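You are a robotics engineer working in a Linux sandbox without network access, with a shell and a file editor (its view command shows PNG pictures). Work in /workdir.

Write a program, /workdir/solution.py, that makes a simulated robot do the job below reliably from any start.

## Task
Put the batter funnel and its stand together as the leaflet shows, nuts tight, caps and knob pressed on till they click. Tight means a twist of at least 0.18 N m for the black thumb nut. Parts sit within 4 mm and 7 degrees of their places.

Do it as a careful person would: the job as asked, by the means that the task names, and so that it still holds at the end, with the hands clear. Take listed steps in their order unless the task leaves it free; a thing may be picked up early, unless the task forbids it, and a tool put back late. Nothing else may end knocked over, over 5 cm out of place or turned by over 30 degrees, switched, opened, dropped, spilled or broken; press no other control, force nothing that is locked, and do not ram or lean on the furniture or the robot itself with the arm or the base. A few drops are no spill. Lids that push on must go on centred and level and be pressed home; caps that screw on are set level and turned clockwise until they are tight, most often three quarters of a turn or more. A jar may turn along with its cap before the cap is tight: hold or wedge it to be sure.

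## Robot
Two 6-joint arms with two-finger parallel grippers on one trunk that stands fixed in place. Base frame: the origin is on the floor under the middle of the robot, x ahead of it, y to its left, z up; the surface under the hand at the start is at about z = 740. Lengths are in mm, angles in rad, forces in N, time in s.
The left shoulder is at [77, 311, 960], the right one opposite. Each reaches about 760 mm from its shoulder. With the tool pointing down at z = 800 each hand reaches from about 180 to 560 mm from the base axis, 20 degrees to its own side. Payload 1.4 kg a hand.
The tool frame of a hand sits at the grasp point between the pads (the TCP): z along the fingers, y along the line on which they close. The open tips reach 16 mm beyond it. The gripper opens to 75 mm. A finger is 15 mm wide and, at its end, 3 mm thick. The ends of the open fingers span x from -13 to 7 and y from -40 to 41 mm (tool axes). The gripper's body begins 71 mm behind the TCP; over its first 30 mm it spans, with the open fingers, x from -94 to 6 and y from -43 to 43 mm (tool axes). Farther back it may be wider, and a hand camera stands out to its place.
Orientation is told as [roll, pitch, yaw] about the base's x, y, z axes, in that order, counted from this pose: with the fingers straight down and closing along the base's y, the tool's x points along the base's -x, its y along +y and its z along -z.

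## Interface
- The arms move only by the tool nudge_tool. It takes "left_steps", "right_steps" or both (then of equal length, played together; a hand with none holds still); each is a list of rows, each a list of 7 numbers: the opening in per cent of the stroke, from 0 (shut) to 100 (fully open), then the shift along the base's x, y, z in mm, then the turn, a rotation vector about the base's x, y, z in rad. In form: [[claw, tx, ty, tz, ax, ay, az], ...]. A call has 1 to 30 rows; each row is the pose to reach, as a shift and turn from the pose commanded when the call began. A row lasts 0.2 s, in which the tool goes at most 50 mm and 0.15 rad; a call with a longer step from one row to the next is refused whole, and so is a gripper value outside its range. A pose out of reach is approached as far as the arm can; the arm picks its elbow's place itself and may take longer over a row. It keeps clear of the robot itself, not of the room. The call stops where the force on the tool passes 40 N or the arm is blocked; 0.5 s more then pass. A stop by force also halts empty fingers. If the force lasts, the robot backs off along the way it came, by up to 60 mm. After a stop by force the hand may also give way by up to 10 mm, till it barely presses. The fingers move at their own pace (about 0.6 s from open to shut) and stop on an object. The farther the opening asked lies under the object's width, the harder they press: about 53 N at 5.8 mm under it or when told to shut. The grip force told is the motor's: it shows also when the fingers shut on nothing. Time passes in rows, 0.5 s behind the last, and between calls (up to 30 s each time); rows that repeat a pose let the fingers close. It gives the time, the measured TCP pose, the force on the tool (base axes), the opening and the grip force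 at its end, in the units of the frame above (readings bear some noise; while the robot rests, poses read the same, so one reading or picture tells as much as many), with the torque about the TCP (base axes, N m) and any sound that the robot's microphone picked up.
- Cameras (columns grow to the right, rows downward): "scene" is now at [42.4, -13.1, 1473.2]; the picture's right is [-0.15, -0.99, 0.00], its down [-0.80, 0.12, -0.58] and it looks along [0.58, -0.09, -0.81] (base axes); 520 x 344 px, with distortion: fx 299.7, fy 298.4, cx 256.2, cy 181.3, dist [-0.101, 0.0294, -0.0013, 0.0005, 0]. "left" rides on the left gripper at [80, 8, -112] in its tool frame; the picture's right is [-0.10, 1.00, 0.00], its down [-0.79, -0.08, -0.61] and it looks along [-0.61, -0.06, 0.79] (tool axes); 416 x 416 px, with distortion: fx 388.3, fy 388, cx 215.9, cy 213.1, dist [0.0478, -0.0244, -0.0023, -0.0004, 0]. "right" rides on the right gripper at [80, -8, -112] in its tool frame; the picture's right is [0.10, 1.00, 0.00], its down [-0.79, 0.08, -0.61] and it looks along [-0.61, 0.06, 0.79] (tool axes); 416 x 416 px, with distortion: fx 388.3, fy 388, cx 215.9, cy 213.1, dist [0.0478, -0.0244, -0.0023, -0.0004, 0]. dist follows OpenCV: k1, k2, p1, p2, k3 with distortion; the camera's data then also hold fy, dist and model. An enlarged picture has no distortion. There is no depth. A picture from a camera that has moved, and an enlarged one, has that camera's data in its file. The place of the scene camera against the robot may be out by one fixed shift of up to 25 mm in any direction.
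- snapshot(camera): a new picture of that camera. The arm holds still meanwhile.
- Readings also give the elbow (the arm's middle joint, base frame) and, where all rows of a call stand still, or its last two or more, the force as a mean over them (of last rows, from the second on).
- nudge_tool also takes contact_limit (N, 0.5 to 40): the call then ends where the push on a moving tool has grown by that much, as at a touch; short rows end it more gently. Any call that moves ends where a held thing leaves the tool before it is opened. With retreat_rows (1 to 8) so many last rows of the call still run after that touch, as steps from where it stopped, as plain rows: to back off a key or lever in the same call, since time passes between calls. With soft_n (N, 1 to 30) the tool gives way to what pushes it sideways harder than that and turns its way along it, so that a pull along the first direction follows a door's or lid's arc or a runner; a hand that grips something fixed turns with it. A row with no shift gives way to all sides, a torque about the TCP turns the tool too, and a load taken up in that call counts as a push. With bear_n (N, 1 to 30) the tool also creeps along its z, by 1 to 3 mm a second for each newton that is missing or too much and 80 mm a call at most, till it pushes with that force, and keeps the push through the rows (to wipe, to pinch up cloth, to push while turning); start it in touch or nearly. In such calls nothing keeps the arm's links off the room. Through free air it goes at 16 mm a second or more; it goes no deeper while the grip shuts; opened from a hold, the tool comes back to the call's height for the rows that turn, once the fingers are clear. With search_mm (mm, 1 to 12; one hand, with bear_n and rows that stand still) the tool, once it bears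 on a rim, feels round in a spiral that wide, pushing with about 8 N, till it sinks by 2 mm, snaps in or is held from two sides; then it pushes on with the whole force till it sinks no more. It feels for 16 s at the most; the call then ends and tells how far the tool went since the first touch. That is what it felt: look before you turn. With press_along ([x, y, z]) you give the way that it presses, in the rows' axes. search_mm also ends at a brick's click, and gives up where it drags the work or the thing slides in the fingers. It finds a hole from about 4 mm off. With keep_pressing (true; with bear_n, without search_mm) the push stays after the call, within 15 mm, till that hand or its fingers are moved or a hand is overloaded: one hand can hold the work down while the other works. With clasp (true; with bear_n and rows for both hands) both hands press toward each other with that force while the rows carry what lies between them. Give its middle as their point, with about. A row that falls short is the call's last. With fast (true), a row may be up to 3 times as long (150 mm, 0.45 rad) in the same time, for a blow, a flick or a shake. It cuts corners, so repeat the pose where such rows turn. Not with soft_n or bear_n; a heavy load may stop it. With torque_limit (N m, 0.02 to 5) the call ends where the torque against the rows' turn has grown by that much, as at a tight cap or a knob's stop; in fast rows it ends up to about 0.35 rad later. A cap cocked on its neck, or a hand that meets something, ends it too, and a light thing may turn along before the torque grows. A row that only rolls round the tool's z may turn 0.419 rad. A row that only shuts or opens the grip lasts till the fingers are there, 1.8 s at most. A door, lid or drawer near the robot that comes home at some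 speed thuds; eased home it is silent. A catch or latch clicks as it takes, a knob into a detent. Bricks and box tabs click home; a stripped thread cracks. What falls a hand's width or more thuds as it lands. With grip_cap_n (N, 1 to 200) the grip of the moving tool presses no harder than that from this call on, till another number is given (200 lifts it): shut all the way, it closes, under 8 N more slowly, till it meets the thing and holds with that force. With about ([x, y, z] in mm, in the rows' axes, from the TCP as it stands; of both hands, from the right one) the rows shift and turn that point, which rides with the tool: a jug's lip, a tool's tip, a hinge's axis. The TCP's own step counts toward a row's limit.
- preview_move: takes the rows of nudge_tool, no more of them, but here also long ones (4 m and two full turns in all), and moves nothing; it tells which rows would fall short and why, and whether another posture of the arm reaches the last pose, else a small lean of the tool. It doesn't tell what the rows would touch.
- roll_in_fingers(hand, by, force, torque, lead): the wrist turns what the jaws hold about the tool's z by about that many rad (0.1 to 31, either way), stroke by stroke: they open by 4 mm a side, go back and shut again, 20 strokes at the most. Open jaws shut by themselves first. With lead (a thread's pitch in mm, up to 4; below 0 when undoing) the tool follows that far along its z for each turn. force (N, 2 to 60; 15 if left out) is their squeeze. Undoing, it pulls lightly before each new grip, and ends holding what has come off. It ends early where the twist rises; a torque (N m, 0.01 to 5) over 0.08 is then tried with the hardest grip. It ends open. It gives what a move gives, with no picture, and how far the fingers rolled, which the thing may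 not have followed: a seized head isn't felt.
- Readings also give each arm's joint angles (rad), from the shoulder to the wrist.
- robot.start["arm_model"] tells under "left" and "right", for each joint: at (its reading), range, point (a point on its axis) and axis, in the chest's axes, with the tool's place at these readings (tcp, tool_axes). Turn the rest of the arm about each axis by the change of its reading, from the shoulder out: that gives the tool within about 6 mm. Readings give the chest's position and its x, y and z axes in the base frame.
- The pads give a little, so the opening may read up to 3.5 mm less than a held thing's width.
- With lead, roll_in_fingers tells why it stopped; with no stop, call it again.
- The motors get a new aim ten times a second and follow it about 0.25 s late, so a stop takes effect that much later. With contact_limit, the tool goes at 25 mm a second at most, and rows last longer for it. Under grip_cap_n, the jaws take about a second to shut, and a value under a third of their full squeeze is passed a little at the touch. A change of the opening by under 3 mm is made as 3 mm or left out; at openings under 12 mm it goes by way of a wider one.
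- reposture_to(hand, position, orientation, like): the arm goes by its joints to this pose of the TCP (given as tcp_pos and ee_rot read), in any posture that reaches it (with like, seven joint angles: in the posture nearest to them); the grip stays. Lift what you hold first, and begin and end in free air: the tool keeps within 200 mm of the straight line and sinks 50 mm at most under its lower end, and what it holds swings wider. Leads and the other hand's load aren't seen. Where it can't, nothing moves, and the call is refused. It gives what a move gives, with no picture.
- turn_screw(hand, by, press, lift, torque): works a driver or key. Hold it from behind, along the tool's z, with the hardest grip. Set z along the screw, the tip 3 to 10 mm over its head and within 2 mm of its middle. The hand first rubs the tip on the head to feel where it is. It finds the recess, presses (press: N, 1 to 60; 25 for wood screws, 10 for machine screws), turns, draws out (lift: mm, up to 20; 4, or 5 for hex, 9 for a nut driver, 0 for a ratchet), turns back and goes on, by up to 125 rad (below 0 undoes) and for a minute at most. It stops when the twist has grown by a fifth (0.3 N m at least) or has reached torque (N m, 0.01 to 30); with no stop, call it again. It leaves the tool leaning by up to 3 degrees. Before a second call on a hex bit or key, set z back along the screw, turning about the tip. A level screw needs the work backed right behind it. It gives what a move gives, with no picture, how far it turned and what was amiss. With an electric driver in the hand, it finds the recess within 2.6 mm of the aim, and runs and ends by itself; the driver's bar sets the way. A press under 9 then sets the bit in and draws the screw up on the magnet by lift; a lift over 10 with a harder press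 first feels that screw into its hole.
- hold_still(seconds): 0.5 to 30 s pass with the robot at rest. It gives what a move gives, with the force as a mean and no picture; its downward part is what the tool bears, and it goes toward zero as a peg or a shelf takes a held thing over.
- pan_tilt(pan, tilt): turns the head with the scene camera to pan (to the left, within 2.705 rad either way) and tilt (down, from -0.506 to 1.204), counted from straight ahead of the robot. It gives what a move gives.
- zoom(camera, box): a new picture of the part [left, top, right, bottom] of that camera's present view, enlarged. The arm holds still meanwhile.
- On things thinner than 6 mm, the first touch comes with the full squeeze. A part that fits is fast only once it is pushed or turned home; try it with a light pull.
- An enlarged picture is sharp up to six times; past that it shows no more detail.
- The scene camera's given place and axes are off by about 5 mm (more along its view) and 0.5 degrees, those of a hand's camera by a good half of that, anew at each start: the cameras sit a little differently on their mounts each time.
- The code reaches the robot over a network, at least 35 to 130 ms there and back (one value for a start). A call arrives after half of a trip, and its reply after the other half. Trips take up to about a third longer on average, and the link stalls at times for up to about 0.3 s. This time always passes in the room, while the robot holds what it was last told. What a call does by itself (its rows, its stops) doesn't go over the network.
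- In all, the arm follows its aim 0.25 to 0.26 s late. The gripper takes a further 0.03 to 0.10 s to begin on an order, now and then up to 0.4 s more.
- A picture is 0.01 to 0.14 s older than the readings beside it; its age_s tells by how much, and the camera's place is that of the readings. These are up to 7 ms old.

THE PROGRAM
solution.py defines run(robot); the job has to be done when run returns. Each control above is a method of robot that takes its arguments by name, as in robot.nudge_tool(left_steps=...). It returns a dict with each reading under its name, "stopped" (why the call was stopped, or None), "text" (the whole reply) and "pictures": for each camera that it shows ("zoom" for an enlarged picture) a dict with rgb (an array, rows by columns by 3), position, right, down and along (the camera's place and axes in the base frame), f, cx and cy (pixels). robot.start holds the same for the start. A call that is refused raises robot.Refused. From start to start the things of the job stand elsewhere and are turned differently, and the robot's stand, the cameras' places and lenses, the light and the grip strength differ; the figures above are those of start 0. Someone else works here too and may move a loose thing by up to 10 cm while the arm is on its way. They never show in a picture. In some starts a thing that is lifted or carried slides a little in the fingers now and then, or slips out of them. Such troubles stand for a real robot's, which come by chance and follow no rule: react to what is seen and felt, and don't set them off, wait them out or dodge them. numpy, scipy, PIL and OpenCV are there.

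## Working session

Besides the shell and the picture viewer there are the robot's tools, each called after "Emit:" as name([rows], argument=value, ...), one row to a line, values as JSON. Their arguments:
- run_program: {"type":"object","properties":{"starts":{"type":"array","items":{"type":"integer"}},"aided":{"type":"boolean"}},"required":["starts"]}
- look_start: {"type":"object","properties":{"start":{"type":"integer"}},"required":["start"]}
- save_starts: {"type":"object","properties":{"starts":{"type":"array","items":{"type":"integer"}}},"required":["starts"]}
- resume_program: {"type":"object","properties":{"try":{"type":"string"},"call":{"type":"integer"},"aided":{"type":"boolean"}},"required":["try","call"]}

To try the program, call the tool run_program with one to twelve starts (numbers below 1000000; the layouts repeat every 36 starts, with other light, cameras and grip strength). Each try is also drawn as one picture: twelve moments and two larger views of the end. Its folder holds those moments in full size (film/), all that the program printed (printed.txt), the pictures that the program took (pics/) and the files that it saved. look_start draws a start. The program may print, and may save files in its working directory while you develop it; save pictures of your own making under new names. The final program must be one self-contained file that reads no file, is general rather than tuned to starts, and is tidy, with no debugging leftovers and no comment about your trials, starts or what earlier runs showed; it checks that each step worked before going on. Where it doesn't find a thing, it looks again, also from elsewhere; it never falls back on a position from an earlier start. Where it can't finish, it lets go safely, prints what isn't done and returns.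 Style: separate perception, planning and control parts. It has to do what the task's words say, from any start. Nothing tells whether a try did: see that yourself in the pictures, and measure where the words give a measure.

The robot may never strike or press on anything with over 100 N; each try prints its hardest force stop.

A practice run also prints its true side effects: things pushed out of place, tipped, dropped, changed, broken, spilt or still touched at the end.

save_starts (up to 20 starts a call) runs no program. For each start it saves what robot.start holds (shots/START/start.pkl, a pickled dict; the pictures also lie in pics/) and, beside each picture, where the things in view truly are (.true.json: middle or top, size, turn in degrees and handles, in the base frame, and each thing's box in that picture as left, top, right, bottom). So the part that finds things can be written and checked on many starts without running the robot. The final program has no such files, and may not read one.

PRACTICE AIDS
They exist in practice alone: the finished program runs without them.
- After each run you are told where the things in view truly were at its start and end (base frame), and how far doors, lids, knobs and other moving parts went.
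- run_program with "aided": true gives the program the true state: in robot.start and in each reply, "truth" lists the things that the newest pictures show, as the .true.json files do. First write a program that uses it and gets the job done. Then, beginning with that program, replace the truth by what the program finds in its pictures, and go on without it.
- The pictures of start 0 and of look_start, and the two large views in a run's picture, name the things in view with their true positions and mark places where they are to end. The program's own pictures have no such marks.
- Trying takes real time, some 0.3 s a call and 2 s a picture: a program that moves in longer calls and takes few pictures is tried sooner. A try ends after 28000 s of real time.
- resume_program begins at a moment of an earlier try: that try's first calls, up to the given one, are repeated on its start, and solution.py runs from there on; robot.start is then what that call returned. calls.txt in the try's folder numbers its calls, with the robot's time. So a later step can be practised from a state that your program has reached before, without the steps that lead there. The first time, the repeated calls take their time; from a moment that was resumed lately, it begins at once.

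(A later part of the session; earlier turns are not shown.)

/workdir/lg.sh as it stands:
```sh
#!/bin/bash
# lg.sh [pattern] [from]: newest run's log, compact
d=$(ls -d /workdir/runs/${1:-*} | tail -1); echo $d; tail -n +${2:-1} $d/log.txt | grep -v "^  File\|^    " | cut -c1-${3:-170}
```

Emit:
run_program(starts=[11,15])

```text
start 11: the program ran to its end; ended at 272 s after 311 calls; force stops 0; side effects: none; picture: runs/021_start11/film.png
truly, at the start (base frame, mm): stand leg middle [610.0, 297.0, 828.0], turned -90.0 degrees; stand leg middle [610.0, 239.0, 828.0], turned -90.0 degrees; drip cup middle [507.0, 147.0, 763.0], turned -10.0 degrees; narrow nozzle middle [491.0, -222.0, 763.0], turned -136.0 degrees; wide nozzle middle [337.0, -171.0, 763.0], turned -114.0 degrees; carrier ring middle [463.0, 280.0, 785.0], turned -90.0 degrees; steel batter funnel middle [595.0, -381.0, 815.0], turned -134.0 degrees; valve rod middle [600.0, -185.0, 832.0], turned -90.0 degrees; valve spring middle [356.0, -229.0, 765.0], turned -94.0 degrees; valve bridge middle [440.0, -340.0, 765.0], turned -90.0 degrees; leg cap middle [298.0, -9.0, 747.0], turned -8.0 degrees; leg cap middle [444.0, 129.0, 759.0], turned -5.0 degrees; leg cap middle [607.0, 149.0, 759.0], turned 76.0 degrees; black thumb nut middle [370.0, -300.0, 759.0], turned -90.0 degrees; black thumb nut middle [335.0, -436.0, 759.0], turned -42.0 degrees; valve knob middle [401.0, -177.0, 763.0], turned 118.0 degrees
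truly, at the end (base frame, mm): stand leg middle [610.0, 355.0, 828.0], turned -90.0 degrees; stand leg middle [610.0, 297.0, 828.0], turned -90.0 degrees; stand leg middle [610.0, 239.0, 828.0], turned -90.0 degrees; drip cup middle [485.0, -31.0, 777.0], turned -58.0 degrees; narrow nozzle middle [387.0, -6.0, 777.0], turned -93.0 degrees; wide nozzle middle [387.0, -54.0, 777.0], turned -128.0 degrees; carrier ring middle [464.0, 280.0, 785.0], turned -90.0 degrees; steel batter funnel middle [595.0, -381.0, 815.0], turned -134.0 degrees; valve rod middle [600.0, -185.0, 832.0], turned -90.0 degrees; valve spring middle [356.0, -229.0, 765.0], turned -94.0 degrees; valve bridge middle [440.0, -340.0, 765.0], turned -90.0 degrees; leg cap middle [298.0, -9.0, 747.0], turned -8.0 degrees; leg cap middle [444.0, 129.0, 759.0], turned -5.0 degrees; leg cap middle [607.0, 149.0, 759.0], turned 76.0 degrees; black thumb nut middle [370.0, -300.0, 759.0], turned -90.0 degrees; black thumb nut middle [335.0, -436.0, 759.0], turned -42.0 degrees
done

start 15: the program ran to its end; ended at 127 s after 170 calls; force stops 0; side effects: none; picture: runs/021_start15/film.png
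truly, at the start (base frame, mm): stand leg middle [510.0, 255.0, 828.0], turned -90.0 degrees; stand leg middle [510.0, 197.0, 828.0], turned -90.0 degrees; stand leg middle [510.0, 139.0, 828.0], turned -90.0 degrees; drip cup middle [490.0, 72.0, 763.0], turned 17.0 degrees; narrow nozzle middle [190.0, -440.0, 749.0], turned 48.0 degrees; wide nozzle middle [190.0, -108.0, 749.0], turned -99.0 degrees; carrier ring middle [363.0, 180.0, 785.0], turned -90.0 degrees; steel batter funnel middle [500.0, -452.0, 815.0], turned -42.0 degrees; valve rod middle [500.0, -285.0, 832.0], turned -90.0 degrees; valve spring middle [196.0, -222.0, 746.0], turned 71.0 degrees; valve bridge middle [340.0, -440.0, 765.0], turned -90.0 degrees; leg cap middle [243.0, -76.0, 759.0], turned 83.0 degrees; leg cap middle [248.0, 145.0, 759.0], turned -39.0 degrees; black thumb nut middle [285.0, -402.0, 759.0], turned -84.0 degrees; black thumb nut middle [291.0, -558.0, 759.0], turned -64.0 degrees; valve knob middle [454.0, -304.0, 763.0], turned 133.0 degrees
truly, at the end (base frame, mm): stand leg middle [510.0, 255.0, 828.0], turned -90.0 degrees; stand leg middle [510.0, 197.0, 828.0], turned -90.0 degrees; stand leg middle [510.0, 139.0, 828.0], turned -90.0 degrees; drip cup middle [490.0, 72.0, 763.0], turned 17.0 degrees; narrow nozzle middle [190.0, -440.0, 749.0], turned 48.0 degrees; wide nozzle middle [190.0, -108.0, 749.0], turned -99.0 degrees; carrier ring middle [363.0, 180.0, 785.0], turned -90.0 degrees; steel batter funnel middle [500.0, -452.0, 815.0], turned -42.0 degrees; valve spring middle [196.0, -222.0, 746.0], turned 71.0 degrees; valve bridge middle [340.0, -440.0, 765.0], turned -90.0 degrees; leg cap middle [243.0, -76.0, 759.0], turned 83.0 degrees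; leg cap middle [189.0, -22.0, 747.0], turned 52.0 degrees; leg cap middle [248.0, 145.0, 759.0], turned -39.0 degrees; black thumb nut middle [285.0, -402.0, 759.0], turned -84.0 degrees; black thumb nut middle [291.0, -558.0, 759.0], turned -64.0 degrees; valve knob middle [454.0, -304.0, 763.0], turned 133.0 degrees
wide nozzle: no hand can bring it to its place
wide nozzle: no hand can bring it to its place
wide nozzle: no hand can bring it to its place
wide nozzle: no hand can bring it to its place
wide nozzle: no hand can bring it to its place
wide nozzle: no hand can bring it to its place
wide nozzle: no hand can bring it to its place
wide nozzle: no hand can bring it to its place
failed
```

```bash
cd /workdir
./lg.sh 021_start11 1 150 | grep -v "steer\|head.*OK\|head.* no" | tail -n +16 | head -60; ./lg.sh 021_start15 1 150 | grep "ident.* [lr] \|MISS"
```

```text
[72 88s] look 42 r 0.78 s3.2 PLATE:0.78/600/1.0
[72 88s] MISSING []
[72 88s] CHECKPOINT 0 real 114 cpu 48
[72 88s] ===== wide nozzle
[73 88s] look 43 head 0.86 s0.8 PLATE:0.84/606/0.1 BOARD:1.00/90/0.1
[75 88s] look 45 head 0.96 s0.2 leg:0.96/174/0.2
[76 88s] look 46 head 0.99 s0.3 leg:0.99/173/0.2
[77 88s] look 47 head 0.95 s0.3 leg:0.95/168/0.2
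[78 88s] look 48 head 0.68 s0.4 carrier ring:0.68/801/0.4
[79 88s] look 49 head 0.00 s0.0 funnel:0.00/0/0.0
[80 88s] look 50 head 0.85 s0.1 valve rod:0.85/52/0.1
[81 88s] look 51 head 0.82 s0.8 bridge:0.82/285/1.3
[81 88s] plan wide nozzle right 8.6 10.0 True
[83 92s] ident 52 r wide nozzle OK [-147.5 -140.6  763.3] [zle 0 e1.00 c0.88 g2.61 m2086] [zle 91 e0.48 c0.80 g2.30 m1519]
[88 97s] look 53 r 0.97 s2.7 wide nozzle:0.97/282/1.7
[93 102s] grip 19.4 27.1
[95 104s] look 54 r 0.99 s0.6 wide nozzle:0.99/189/1.0
[98 111s] look 55 r 0.91 s1.8 wide nozzle:0.99/156/0.5 PLATE:0.86/298/1.2
[99 111s] look 56 l 0.84 s2.1 wide nozzle:0.85/63/2.5 PLATE:0.84/548/1.5
[103 113s] look 57 r 0.75 s3.5 wide nozzle:0.99/164/0.5 PLATE:0.58/225/0.9
[104 113s] look 58 l 0.79 s2.1 wide nozzle:0.83/72/0.5 PLATE:0.79/561/0.2
[106 116s] entered [-0.8  0.6  3.8  0. ]
[108 117s] look 59 r 0.99 s1.2 wide nozzle:1.00/131/0.1 PLATE:0.98/90/0.3
[109 117s] look 60 l 0.77 s1.6 wide nozzle:0.76/81/0.4 PLATE:0.77/435/0.3
[109 117s] down [ 0.9 -0.1  0.4  0. ] [-0.1, 1.4, 5.8]
[113 120s] look 61 r 0.99 s1.5 wide nozzle:0.98/248/0.6 PLATE:1.00/76/0.5
[114 120s] look 62 l 0.86 s2.0 wide nozzle:0.76/201/0.7 PLATE:0.90/572/0.3
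[114 120s] verify wide nozzle [0.1 0.3 0.7 0. ]
[114 120s] CHECKPOINT 1 real 156 cpu 52
[114 120s] ===== narrow nozzle
[115 120s] look 63 head 0.93 s0.8 PLATE:0.92/348/0.1 BOARD:1.00/67/0.2
[117 120s] look 65 head 0.94 s0.1 leg:0.94/174/0.0
[118 120s] look 66 head 0.94 s0.1 leg:0.94/174/0.1
[119 120s] look 67 head 0.96 s0.1 leg:0.96/168/0.0
[120 120s] look 68 head 0.00 s0.3 carrier ring:0.00/54/0.3
[121 120s] look 69 head 0.04 s4.2 funnel:0.04/201/5.2
[122 120s] look 70 head 0.00 s0.0 valve rod:0.00/0/0.0
[123 120s] look 71 head 0.84 s0.4 bridge:0.84/151/0.3
[126 129s] look 72 head 0.89 s1.7 PLATE:0.87/615/0.3 BOARD:1.00/157/0.4
[128 129s] look 74 head 0.74 s2.4 drip cup:0.74/258/0.9
[129 129s] look 75 head 0.96 s0.0 leg:0.96/174/0.0
[130 129s] look 76 head 0.98 s0.0 leg:0.98/174/0.0
[131 129s] look 77 head 0.97 s0.0 leg:0.97/167/0.0
[132 129s] look 78 head 0.67 s0.3 carrier ring:0.67/801/0.3
[133 129s] look 79 head 1.00 s0.1 cap:1.00/45/0.1
[134 129s] look 80 head 1.00 s0.2 cap:1.00/49/0.1
[135 129s] look 81 head 0.69 s0.3 cap:0.69/110/0.2
[136 129s] look 82 head 0.97 s0.1 valve rod:0.97/205/0.1
[137 129s] look 83 head 0.59 s0.3 spring:0.59/91/0.1
[138 129s] look 84 head 0.89 s0.4 bridge:0.89/429/0.4
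[139 129s] look 85 head 0.61 s0.3 thumb nut:0.61/142/0.0
[140 129s] look 86 head 0.65 s0.2 thumb nut:0.65/126/0.1
[141 129s] look 87 head 0.88 s0.3 knob:0.88/72/0.0
[159 129s] plan narrow nozzle right 8.6 10.0 True
[161 147s] ident 91 r narrow nozzle OK [   6.1 -191.3  763.3] [zle 1 e0.99 c0.89 g4.74 m3789] [zle 113 e0.49 c0.86 g3.81 m2554]
[167 153s] look 92 r 0.86 s5.4 narrow nozzle:0.86/303/2.9
[172 158s] grip 21.1 26.9
[174 159s] look 93 r 0.99 s0.6 narrow nozzle:0.99/196/1.0
[177 167s] look 94 r 0.92 s3.8 narrow nozzle:0.99/149/0.5 PLATE:0.89/290/2.4
[178 167s] look 95 l 0.80 s1.7 narrow nozzle:0.88/49/1.3 PLATE:0.79/464/1.2
[80 100s] ident 46 r narrow nozzle OK [-194.7 -311.5  749.9] [zle 113 e0.78 c0.97 g3.12 m2263] [zle 89 e0.62 c0.95 g2.72 m1910]
[83 104s] ident 47 r wide nozzle OK [-196.5   22.3  749.9] [zle 113 e0.80 c0.89 g3.65 m2611] [zle 90 e0.60 c0.85 g3.09 m2113]
[84 104s] ident 48 r spring OK [-189.5  -91.8  747. ] [ing 89 e0.70 c0.86 g1.43 m1326] [ing 0 e0.66 c0.70 g0.28 m259.2]
[84 104s] MISSING []
```

```bash
cd /workdir && ls && wc -l src/*.py
```

```text
build.py
dev
lg.sh
lk.py
lk2.py
lk3.py
mont.py
pics
runs
shots
show_truth.py
solution.py
src
start0
stats_truth.py
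   251 src/a_geometry.py
   260 src/b_shapes.py
    82 src/c_kinematics.py
   170 src/d_belief.py
   246 src/e_matching.py
   327 src/f_finding.py
   227 src/g_scene.py
   310 src/h_planning.py
   250 src/i_control.py
   480 src/j_job.py
  2603 total
```

```bash
cd /workdir && cat src/a_geometry.py src/b_shapes.py
```

```text
"""Assembles the batter funnel and its stand as the leaflet shows.

The file has four parts: models (shapes, arm), perception, planning and control.
Lengths are in mm, angles in rad; poses are 4 x 4 matrices; a twist is (shift, turn).
World poses are told in the frame of the stand: its axis is x = y = 0, and z is the base's height.
"""
import itertools
from contextlib import suppress
from dataclasses import dataclass, field
from functools import cached_property, lru_cache

import cv2
import numpy as np
from scipy.sparse.csgraph import dijkstra
from scipy.spatial import ConvexHull
from scipy.spatial.distance import cdist
from scipy.spatial.transform import Rotation

# ======================================================================================
# Geometry
# ======================================================================================

EX, EY, EZ = np.eye(3)


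def unit(v):
    v = np.asarray(v, float)
    return v / np.maximum(np.linalg.norm(v, axis=-1, keepdims=True), 1e-12)


def skew(w):
    return np.array([[0.0, -w[2], w[1]], [w[2], 0.0, -w[0]], [-w[1], w[0], 0.0]])


def rot(w):
    """The rotation matrix of a rotation vector."""
    return cv2.Rodrigues(np.asarray(w, float))[0]


def turning(axis, angle):
    """The rotations about a unit axis by one angle or by a stack of angles."""
    K, angle = skew(axis), np.asarray(angle, float)[..., None, None]
    return np.eye(3) + np.sin(angle) * K + (1 - np.cos(angle)) * (K @ K)


def rotvec(R):
    return Rotation.from_matrix(R).as_rotvec()


def swing(a, b):
    """The smallest rotation that takes the direction a to b."""
    a, b = unit(a), unit(b)
    axis = np.cross(a, b)
    if np.linalg.norm(axis) < 1e-9:
        axis = np.cross(a, EY if abs(a[1]) < 0.9 else EX)
    return rot(unit(axis) * angle_between(a, b))


def angle_between(a, b):
    return np.arctan2(np.linalg.norm(np.cross(a, b)), np.dot(a, b))


def pose(R=np.eye(3), p=(0, 0, 0)):
    T = np.zeros(np.broadcast_shapes(np.shape(R)[:-2], np.shape(p)[:-1]) + (4, 4))
    T[..., :3, :3], T[..., :3, 3], T[..., 3, 3] = R, p, 1
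    return T


def moved(T, shift):
    return pose(T[..., :3, :3], T[..., :3, 3] + shift)


def inverse(T):
    return pose(T[:3, :3].T, -T[:3, :3].T @ T[:3, 3])


def apply(T, X):
    """The points X of the frame T (or of each frame of a stack) in the frame that T is told in."""
    X = np.asarray(X, float)
    return X @ np.swapaxes(T[..., :3, :3], -1, -2) + (T[..., :3, 3] if X.ndim == 1 else T[..., None, :3, 3])


def small_pose(twist):
    return pose(rot(twist[3:]), twist[:3])


def adjoint(T):
    """Takes a twist in the frame T to the frame that T is told in."""
    A = np.zeros((6, 6))
    A[:3, :3] = A[3:, 3:] = T[:3, :3]
    A[:3, 3:] = skew(T[:3, 3]) @ T[:3, :3]
    return A


def between(A, B, share):
    turn = rotvec(B[:3, :3] @ A[:3, :3].T)
    return pose(rot(turn * share) @ A[:3, :3], A[:3, 3] + share * (B[:3, 3] - A[:3, 3]))


def spread(shift, turn):
    """The covariance of a twist with these standard deviations (one or three of each)."""
    return np.diag(np.r_[np.ones(3) * shift, np.ones(3) * turn] ** 2)


def rounded_box(x0, x1, y0, y1, radius, steps=5):
    corners = [(x1 - radius, y1 - radius), (x0 + radius, y1 - radius),
               (x0 + radius, y0 + radius), (x1 - radius, y0 + radius)]
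    return [(x + radius * np.cos(a), y + radius * np.sin(a)) for k, (x, y) in enumerate(corners)
            for a in (k + np.linspace(0, 1, steps + 1)) * np.pi / 2]


def prism(outline, z0, z1):
    return [(x, y, z) for z in (z0, z1) for x, y in outline]


def box(x0, x1, y0, y1, z0, z1):
    return list(itertools.product((x0, x1), (y0, y1), (z0, z1)))


class Shape:
    """A solid made of lathed pieces and convex hulls.

    A lathed piece is (x, y, profile): the profile's (radius, z) points run with the material on their left.
    """

    CREASE = 0.8

    def __init__(self, lathes=(), hulls=()):
        self.lathes = [(x, y, np.array(p, float)) for x, y, p in lathes]
        self.faces = np.array([[x, y, *p[i], *p[i + 1]] for x, y, p in self.lathes
                               for i in range(len(p) - 1)]).reshape(-1, 6)
        self.planes, ridges, corners = [], [], []
        for points in hulls:
            hull = ConvexHull(np.array(points, float))
            self.planes.append(np.unique(hull.equations.round(4), axis=0))
            corners.append(hull.points)
            for i, near in enumerate(hull.neighbors):
                for k, j in enumerate(near):
                    na, nb = hull.equations[i, :3], hull.equations[j, :3]
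                    if i < j and na @ nb < 0.9999:
                        ridges.append(np.r_[hull.points[np.delete(hull.simplices[i], k)].ravel(), na, nb])
        self.ridges = np.array(ridges).reshape(-1, 12)
        for x, y, p in self.lathes:
            r = p[:, 0].max()
            corners.append(box(x - r, x + r, y - r, y + r, p[:, 1].min(), p[:, 1].max()))
        corners = np.vstack(corners)
        self.low, self.high = corners.min(0), corners.max(0)
        self.middle = (self.low + self.high) / 2
        self.corners = np.array(list(itertools.product(*zip(self.low, self.high))))

    @cached_property
    def skin(self):
        """Points on the surface, about 7 mm apart."""
        points = [np.linspace(r[:3], r[3:6], int(np.linalg.norm(r[3:6] - r[:3]) / 7) + 2) for r in self.ridges]
        for x, y, r0, z0, r1, z1 in self.faces:
            for r, z in np.linspace((r0, z0), (r1, z1), int(np.hypot(r1 - r0, z1 - z0) / 9) + 1, endpoint=False):
                a = np.linspace(0, 2 * np.pi, 4 * int(r / 4 + 1.5), endpoint=False)
                points.append(np.c_[x + r * np.cos(a), y + r * np.sin(a), z + 0 * a])
        return np.unique(np.vstack(points).round(2), axis=0)

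    def meets(self, X, Y):
        """At which share of their length the lines from X to Y first meet the shape; infinite where they don't."""
        X, D = np.broadcast_arrays(X, np.where(np.abs(Y - X) < 1e-9, 1e-9, Y - X))
        t0, t1 = (self.low - X) / D, (self.high - X) / D
        near = np.maximum(np.minimum(t0, t1).max(1), 0) <= np.minimum(np.maximum(t0, t1).min(1), 1)
        shares = np.full(len(X), np.inf)
        if near.any():
            shares[near] = self._first_cuts(X[near], D[near])
        return shares

    def blocks(self, X, Y):
        return np.isfinite(self.meets(X, Y))

    def _first_cuts(self, X, D):
        cx, cy, r0, z0, r1, z1 = self.faces.T
        px, py, pz = X[:, :1] - cx, X[:, 1:2] - cy, X[:, 2:] - z0
        dx, dy, dz = D[:, :1], D[:, 1:2], D[:, 2:]
        height = np.where(np.abs(z1 - z0) < 1e-3, 1e-3, z1 - z0)
        slope = (r1 - r0) / height
        r = r0 + slope * pz
        a = dx * dx + dy * dy - (slope * dz) ** 2
        b = px * dx + py * dy - r * slope * dz
        square = b * b - a * (px * px + py * py - r * r)
        first = np.full(len(X), np.inf)
        for sign in (-1, 1):
            t = (sign * np.sqrt(np.maximum(square, 0)) - b) / np.where(np.abs(a) < 1e-9, 1e-9, a)
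            along = (pz + t * dz) / height
            cut = (square > 0) & (t > 0) & (t < 1) & (along >= 0) & (along <= 1)
            first = np.minimum(first, np.where(cut, t, np.inf).min(1, initial=np.inf))
        for planes in self.planes:
            rate = D @ planes[:, :3].T
            t = -(X @ planes[:, :3].T + planes[:, 3]) / np.where(np.abs(rate) < 1e-9, 1e-9, rate)
            enter, leave = np.where(rate <= -1e-9, t, 0).max(1, initial=0), np.where(rate > -1e-9, t, 1).min(1, initial=1)
            first = np.minimum(first, np.where(enter < leave, enter, np.inf))
        return first

    def normals(self, X):
        return unit(np.stack([self.distance(X + 0.2 * axis) - self.distance(X - 0.2 * axis) for axis in np.eye(3)], 1))

    def distance(self, X):
        """How far the points X lie outside the shape."""
        best = np.full(len(X), np.inf)
        for x, y, p in self.lathes:
            q = np.c_[np.hypot(X[:, 0] - x, X[:, 1] - y), X[:, 2]][:, None] - p
            edge = np.roll(p, -1, 0) - p
            t = np.clip((q * edge).sum(2) / np.maximum((edge * edge).sum(1), 1e-9), 0, 1)
            gap = np.linalg.norm(q - t[..., None] * edge, axis=2).min(1)
            spans = (q[..., 1] > 0) != (q[..., 1] > edge[:, 1])
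            right = (edge[:, 0] * q[..., 1] - edge[:, 1] * q[..., 0]) * np.sign(edge[:, 1]) > 0
            best = np.minimum(best, np.where((spans & right).sum(1) % 2, -gap, gap))
        for planes in self.planes:
            best = np.minimum(best, (X @ planes[:, :3].T + planes[:, 3]).max(1))
        return best

    def edges(self, eye, step):
        """The outlines and creases that face the eye, as rows of point, tangent, outward normal, is-outline."""
        rows = []

        def add(X, tangent, na, nb, sharp):
            fa, fb = ((eye - X) * na).sum(1) > 0, ((eye - X) * nb).sum(1) > 0
            rows.append(np.c_[X, tangent, unit(na + nb), fa != fb][(fa != fb) | (fa & fb & sharp)])

        for x, y, p in self.lathes:
            d = unit(np.diff(p, axis=0))
            nr, nz = d[:, 1], -d[:, 0]
            for i in range(0 if np.allclose(p[0], p[-1]) else 1, len(p) - 1):
                if p[i, 0] > 0:
                    count = int(max(10, 2 * np.pi * p[i, 0] / step))
                    a = (np.arange(count) + 0.5) * 2 * np.pi / count
                    out = np.c_[np.cos(a), np.sin(a), 0 * a]
                    add([x, y, p[i, 1]] + p[i, 0] * out, np.cross(EZ, out), nr[i - 1] * out + nz[i - 1] * EZ,
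                        nr[i] * out + nz[i] * EZ, d[i - 1] @ d[i] < self.CREASE)
            ex, ey = eye[0] - x, eye[1] - y
            for i in np.flatnonzero(nr > 0.05):
                c = (nr[i] * p[i, 0] - nz[i] * (eye[2] - p[i, 1])) / (nr[i] * np.hypot(ex, ey) + 1e-9)
                count = int(np.linalg.norm(p[i + 1] - p[i]) / step + 0.7)
                if abs(c) < 1 and count:
                    rz = p[i] + np.outer((np.arange(count) + 0.5) / count, p[i + 1] - p[i])
                    for a in np.arctan2(ey, ex) + np.array([1, -1]) * np.arccos(c):
                        out = np.array([np.cos(a), np.sin(a), 0])
                        rest = np.r_[d[i, 0] * out + d[i, 1] * EZ, nr[i] * out + nz[i] * EZ, 1]
                        rows.append(np.c_[[x, y, 0] + rz[:, :1] * out + rz[:, 1:] * EZ, np.tile(rest, (count, 1))])
        if len(self.ridges):
            start, run = self.ridges[:, :3], self.ridges[:, 3:6] - self.ridges[:, :3]
            length = np.linalg.norm(run, axis=1)
            at = np.arange(step / 2, length.sum(), step)
            k = np.searchsorted(np.cumsum(length), at)
            share = 1 - (np.cumsum(length)[k] - at) / length[k]
            na, nb = self.ridges[k, 6:9], self.ridges[k, 9:]
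            add(start[k] + share[:, None] * run[k], unit(run[k]), na, nb, (na * nb).sum(1) < self.CREASE)
        return np.vstack(rows)
# ======================================================================================
# Models of the parts, their surroundings and the hand
# ======================================================================================

TABLE_Z, BOARD_Z, PLATE_Z = 740.0, 752.0, 766.0
TABLE_EDGE, BOARD_HALF = -212.0, np.array([160.0, 430.0])
SOCKETS = [(76 * np.cos(a), 76 * np.sin(a)) for a in np.radians([0, 135, -135])]
STUDS = [(0.0, 76.0), (0.0, -76.0)]
PEGS = [(-98.0, 24.0), (-98.0, -24.0)]
LEG_HOLDERS = [(125.0, 269.0), (125.0, 327.0), (125.0, 385.0)]
ROD_HOLDER, FUNNEL_HOLDER, RING_REST = (115.0, -155.0), (70.0, -310.0), (-30.0, 310.0)
SHOULDER, RING_THICKNESS, STUD_TOP, EAR_Z, EAR_THICKNESS, BRIDGE_TOP, COLLAR_TOP = 136.0, 7.0, 47.0, 106.0, 2.6, 26.0, 98.0


def tube(inner, outer, z0, z1):
    return [(inner, z0), (outer, z0), (outer, z1), (inner, z1), (inner, z0)]


def dome(radius, height, fillet):
    return [(radius - fillet * (1 - np.cos(a)), height - fillet * (1 - np.sin(a)))
            for a in np.linspace(0, np.pi / 2, 5)] + [(0, height)]


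def lathed(profile):
    return Shape([(0, 0, profile)])


def nozzle(tip, bore):
    return lathed([(bore, 1.2), (bore + 1.2, 0), (11, 0), (11, 10.5), (tip, 22.5), (bore, 22.5), (bore, 1.2)])


PLATE = Shape([(x, y, [(11.5, 0), (11.5, 24), (7.75, 24), (6.25, 22.5), (6.25, 0)]) for x, y in SOCKETS]
              + [(x, y, [(0, 0), (2.55, 0), (2.55, 13), (1.5, 15), (0, 15)]) for x, y in PEGS]
              + [(0, 0, [(31.5, 0), (31.5, 4.2), (28.6, 4.2), (28.6, 0)])],
              [prism(rounded_box(-119.6, 94.7, -94.6, 94.6, 21.6), -10.4, 0)])
SOCKETS_AND_PEGS = Shape(PLATE.lathes[:5])
LEG = lathed([(0, 0), (5, 0), (6, 1), (6, SHOULDER), (3.5, SHOULDER), (3.5, 148.9), (2, 152), (0, 152)])
CUP = lathed([(0, 0), (27.5, 0), (27.5, 22), (25.1, 22), (25.1, 2.4), (0, 2.4)])
NARROW_NOZZLE, WIDE_NOZZLE = nozzle(5.5, 2.9), nozzle(6.0, 3.3)
CAP = lathed([(0, 11), (3.6, 11), (3.6, 1.3), (4.9, 0), (9, 0)] + dome(9, 14, 3))
KNOB = lathed([(0, 14), (3.6, 14), (3.6, 1.3), (4.9, 0), (12, 0), (13, 1)] + dome(13, 22, 4))
NUT = lathed([(3.2, 1), (4.2, 0), (7.3, 0), (7.3, 3.8), (12.6, 3.8), (12.6, 14), (7.35, 14), (7.3, 13.95), (3.2, 13.95),
              (3.2, 1)])
SPRING = lathed(tube(5.5, 6.9, 0, 26))
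ROD = lathed([(0, 0), (5.2, 0), (5.2, 25.4), (10.65, 30.8), (3.5, 36.8), (3.5, 94), (8, 94), (8, COLLAR_TOP),
              (3.5, COLLAR_TOP), (3.5, 155.8), (1.8, 161), (0, 161)])
RING = Shape([(0, 0, tube(58, 70.2, 0, RING_THICKNESS))]
             + [(x, y, tube(3.9, 11.5, 0, RING_THICKNESS)) for x, y in SOCKETS]
             + [(x, y, [(0, 0), (11.5, 0), (11.5, RING_THICKNESS), (3, RING_THICKNESS), (3, STUD_TOP - 1.5),
                        (2, STUD_TOP), (0, STUD_TOP)]) for x, y in STUDS])
FUNNEL = Shape([(0, 0, [(5.7, 0), (6.9, 0), (6.9, 24.5), (54.7, 88), (54.7, 126), (53.5, 126), (53.5, 88.3),
                        (5.7, 25), (5.7, 0)])]
               + [(x, y, tube(3.9, 10.7, EAR_Z, EAR_Z + EAR_THICKNESS)) for x, y in STUDS])
BRIDGE = Shape([(x, y, [(3.3, 0), (7.6, 0), (7.6, 25.9), (3.3, 26.02), (3.3, 0)]) for x, y in STUDS]
               + [(0, 0, [(4, 25), (4, 26.05), (0, 26.05)])],
               [prism(rounded_box(-13, 13, -88.3, 88.3, 11), 19.2, BRIDGE_TOP)])

BOARD = Shape(hulls=[prism(rounded_box(-160, 160, -430, 430, 12), TABLE_Z, BOARD_Z)])
HOLDERS = Shape([(x, y, tube(7.1, 13.9, BOARD_Z, BOARD_Z + 21.5)) for x, y in LEG_HOLDERS]
                + [(*ROD_HOLDER, tube(6, 13, BOARD_Z, BOARD_Z + 19.6)),
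                   (*FUNNEL_HOLDER, tube(8.9, 24, BOARD_Z, BOARD_Z + 22.7))],
                [box(RING_REST[0] + x - 3.8, RING_REST[0] + x + 3.8, RING_REST[1] - 74, RING_REST[1] + 74,
                     BOARD_Z, BOARD_Z + 10) for x in (-38, 33.5)])
TABLE = Shape(hulls=[box(TABLE_EDGE, 500, -720, 720, TABLE_Z - 40, TABLE_Z)])
TOWEL = Shape(hulls=[box(25, 340, 490, 690, TABLE_Z, TABLE_Z + 50)])
LEAFLET = Shape(hulls=[box(200, 400, -260, 300, TABLE_Z, TABLE_Z + 1) + box(280, 400, -260, 300, 1060, 1061)])
LOW_CLUTTER, TALL_CLUTTER = (Shape(hulls=[box(TABLE_EDGE, 500, -720, 720, TABLE_Z - 40, BOARD_Z + height)]) for height in (22, 125))
PLATFORM = Shape(hulls=[box(-200, 172, -420, 420, 850, 893)])

# A finger as (z, x of its slanted front edge, thickness); its back edge is straight.
FINGER_SECTIONS = np.array([(16, -5, 3), (-18, -33.5, 8.5), (-37, -52, 17), (-47, -71, 21),
                            (-55, -94, 25), (-72, -94, 25)], float)
FINGER_BACK = 7.0
PAD = np.array([1.0, 0.0, 9.0])
FULL_OPENING = 75.0
OPEN_FINGERTIPS = Shape(hulls=[[(x, side * (FULL_OPENING / 2 + y), z)
                                for z, xs, ys in ((16, (-5.4, 6.5), (0.2, 3.0)), (-18, (-33.5, 7.5), (0.95, 8.5)))
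                                for x in xs for y in ys] for side in (1, -1)])


@lru_cache(None)
def limb_shape(length):
    return lathed([(0, -30), (42, -30), (42, length + 30), (0, length + 30)])


@lru_cache(None)
def hand_shape(opening):
    """The hand as it hides things from the cameras."""
    slices = [[(x, side * (opening / 2 + y), z) for z, front, thickness in sections
               for x in (front - 0.5, FINGER_BACK + 0.5) for y in (0.2, thickness + 0.5)]
              for side in (1, -1) for sections in (FINGER_SECTIONS[:2], FINGER_SECTIONS[1:])]
    return Shape([(-44, 0, [(0, -200), (31, -200), (31, -92), (0, -92)])], slices + [box(-94, 9, -43, 43, -92, -63)])


@lru_cache(None)
def hand_balls(opening):
    """Balls (x, y, z, radius) that cover the hand. Away from the fingertips they are wider, for safety."""
    balls = []
    for z in (14.5, 10, 4, -3, -11, -20, -31, -44, -60):
        front, thickness = (np.interp(-z, -FINGER_SECTIONS[:, 0], FINGER_SECTIONS[:, k]) for k in (1, 2))
        r = thickness / 2
        for x in np.linspace(front + r, FINGER_BACK - r, int((FINGER_BACK - front) / (2 * r + 3)) + 2):
            balls += [(x, side * (opening / 2 + r), z, r + max(0.0, -0.06 * z)) for side in (1, -1)]
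    balls += [(x, y, -81, 17) for x in np.linspace(-83, -4, 5) for y in np.linspace(-33, 33, 4)]
    balls += [(-44, 0, z, 38) for z in (-110, -140, -172)] + [(-80, 0, -102, 24)]
    balls += [(x, 0, -122, 12) for x in (0, 18, 36, 54)]
    return np.array(balls + [(86, 0, -119, 26)], float)


@dataclass(eq=False)
class Rest:
    """A way to lie on a level floor: the tilt from upright and, if a part may be set down so, how far off that."""

    tilt: float
    leeway: float = 0.0


@dataclass(eq=False)
class Kind:
    """A kind of part. A hold is a point between the pads, the fingers' heading there and the width they meet.

    The shape looks the same after each of so many turns about its axis (0: any). Homes are its holders on the board,
    and insert is the radius of a core of another colour.
    """

    name: str
    shape: Shape
    colour: str
    holds: list
    rests: list
    turns: int = 0
    flips: bool = False
    squeeze: float = 30.0
    homes: tuple = ()
    insert: float = 0.0

    @property
    def width(self):
        return self.holds[0][2]

    @property
    def size(self):
        return (self.shape.high - self.shape.low).max()

    @property
    def large(self):
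        return self.size > 80

    @cached_property
    def symmetries(self):
        count = self.turns or 24
        spins = pose(turning(EZ, np.arange(count) * 2 * np.pi / count))
        flip = pose(turning(EX, np.pi), self.shape.high[2] * EZ)
        return np.concatenate([spins, spins @ flip]) if self.flips else spins

    def aligned(self, T, like):
        """Of the poses that look the same as T, the one whose axes lie nearest to those of another pose."""
        options = T @ self.symmetries
        T = options[(options[:, :3, :3] * like[:3, :3]).sum((1, 2)).argmax()]
        return T if self.turns else pose(swing(like[:3, 2], T[:3, 2]) @ like[:3, :3], T[:3, 3])

    def orientations(self, tilt, step):
        """The axes of the poses with this tilt, about a step apart."""
        level = abs(np.sin(tilt)) < 0.01
        if level and not self.turns:
            return turning(EY, [tilt])
        whole = 2 * np.pi / (self.turns if level else 1 + self.flips)
        headings = turning(EZ, np.linspace(0, whole, int(whole / step) + 1, endpoint=False))
        spins = turning(EZ, [0.0] if level or not self.turns else [-0.6, 0.0, 0.6])
        return (headings[:, None] @ turning(EY, tilt) @ spins).reshape(-1, 3, 3)

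    def centred(self, R, middle):
        return pose(R, middle - R @ self.shape.middle)

    def half_height(self, R):
        return -((self.shape.skin - self.shape.middle) @ R[2]).min()


def across(width, *heights):
    return [((0, 0, z), 0.0, width) for z in heights]


def along_wall(radius, z, width, degrees):
    return [((radius * np.cos(a), radius * np.sin(a), z), a + side * np.pi / 2, width)
            for a in np.radians(degrees) for side in (1, -1)]


LYING, UPSIDE_DOWN = np.pi / 2, np.pi
NOZZLE_RESTS = [Rest(0, 0.55), Rest(LYING), Rest(1.97, 0.2), Rest(UPSIDE_DOWN)]
CAP_RESTS = [Rest(0, 0.5), Rest(LYING, 0.37), Rest(UPSIDE_DOWN)]
RING_HOLDS = along_wall(64, 3.5, 12, [side * a for side in (1, -1) for a in (25, 45, 65, 112, 160)] + [180])
KINDS = {kind.name: kind for kind in [
    Kind("wide nozzle", WIDE_NOZZLE, "yellow", across(22, 8), NOZZLE_RESTS),
    Kind("narrow nozzle", NARROW_NOZZLE, "blue", across(22, 8), NOZZLE_RESTS),
    Kind("drip cup", CUP, "red", across(55, 13), [Rest(0, 0.55), Rest(LYING, 0.2), Rest(UPSIDE_DOWN)], squeeze=15.0),
    Kind("leg", LEG, "steel", across(12, 115, 90), [Rest(LYING, 0.02)], homes=[(*xy, BOARD_Z) for xy in LEG_HOLDERS]),
    Kind("carrier ring", RING, "red", RING_HOLDS, [Rest(0, 0.02)], turns=1, squeeze=50.0, homes=[(*RING_REST, BOARD_Z + 10)]),
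    Kind("cap", CAP, "black", across(18, 8), CAP_RESTS, squeeze=50.0),
    Kind("funnel", FUNNEL, "steel", along_wall(54.1, 120, 3, range(-60, 61, 15)), [Rest(0), Rest(1.08, 0.02)], turns=2,
         squeeze=50.0, homes=[(*FUNNEL_HOLDER, BOARD_Z)]),
    Kind("valve rod", ROD, "steel", across(7, 147), [Rest(LYING, 0.02)], homes=[(*ROD_HOLDER, BOARD_Z)]),
    Kind("spring", SPRING, "coiled", across(13.8, 17), [Rest(0, 0.2), Rest(LYING, 0.4)], flips=True, squeeze=15.0),
    Kind("bridge", BRIDGE, "black", [((0, y, 22), np.pi / 2, 26) for y in (-45, -22, 0, 22)], [Rest(0, 0.02)],
         turns=2, squeeze=50.0),
    Kind("thumb nut", NUT, "black", across(25, 10), [Rest(0, 0.37), Rest(LYING, 0.2), Rest(UPSIDE_DOWN)], squeeze=50.0,
         insert=7.35),
    Kind("knob", KNOB, "red", across(26, 12), CAP_RESTS, squeeze=50.0),
]}


@dataclass(eq=False)
class Place:
    """Where a part belongs, in the frame of what carries it.

    The part first engages at the height entry above its place, with its point tip; clear is the height at which it
    can be brought in from the side, and stop the one at which it comes to rest before it is pressed or screwed home.
    The guides are the places of other parts that it has to meet. Sway is its play (shift, turn) once it is fitted.
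    """

    name: str
    kind: str
    carrier: str
    at: tuple
    entry: float
    finish: str = "rest"
    clear: float = 0.0
    tip: tuple = (0.0, 0.0, 0.0)
    guides: tuple = ()
    lever: float = 12.0
    pitch: float = 0.45
    stop: float = 0.0
    sway: tuple = (0.2, 0.004)

    def __post_init__(self):
        self.clear = max(self.clear, self.entry + 14)


LEGS = ("far leg", "left leg", "right leg")
BRIDGE_Z = RING_THICKNESS + EAR_THICKNESS
PLACES = [
    Place("wide nozzle", "wide nozzle", "plate", (*PEGS[1], 0), 15),
    Place("narrow nozzle", "narrow nozzle", "plate", (*PEGS[0], 0), 15),
    Place("drip cup", "drip cup", "plate", (0, 0, 0), 4.2, clear=32, lever=25),
    *[Place(name, "leg", "plate", (x, y, 0), 24, lever=30, pitch=0.6, sway=(0.1, 0.012))
      for name, (x, y) in zip(LEGS, SOCKETS)],
    Place("carrier ring", "carrier ring", "plate", (0, 0, SHOULDER), 16, guides=LEGS, lever=70,
          sway=((1.8, 1.8, 0.3), (0.004, 0.004, 0.025))),
    *[Place("cap on the " + name, "cap", name, (0, 0, SHOULDER + RING_THICKNESS), 16 - RING_THICKNESS, "click",
            guides=("carrier ring",), stop=3) for name in LEGS],
    Place("funnel", "funnel", "carrier ring", (0, 0, RING_THICKNESS - EAR_Z), STUD_TOP - RING_THICKNESS, clear=125,
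          tip=(0, 0, EAR_Z), lever=70),
    Place("valve rod", "valve rod", "funnel", (0, 0, 2), 24, clear=140, lever=30, pitch=0.6, sway=(0.3, 0.012)),
    Place("spring", "spring", "valve rod", (0, 0, COLLAR_TOP), 161 - COLLAR_TOP, pitch=0.7),
    Place("bridge", "bridge", "carrier ring", (0, 0, BRIDGE_Z), STUD_TOP - BRIDGE_Z, guides=("valve rod", "funnel"),
          lever=70),
    *[Place(side + " thumb nut", "thumb nut", "carrier ring", (x, y, BRIDGE_Z + BRIDGE_TOP),
            STUD_TOP - BRIDGE_Z - BRIDGE_TOP, "screw", guides=("bridge",), stop=6)
      for side, (x, y) in zip(("left", "right"), STUDS)],
    Place("knob", "knob", "valve rod", (0, 0, 147), 14, "click", guides=("bridge",), stop=3),
]
```

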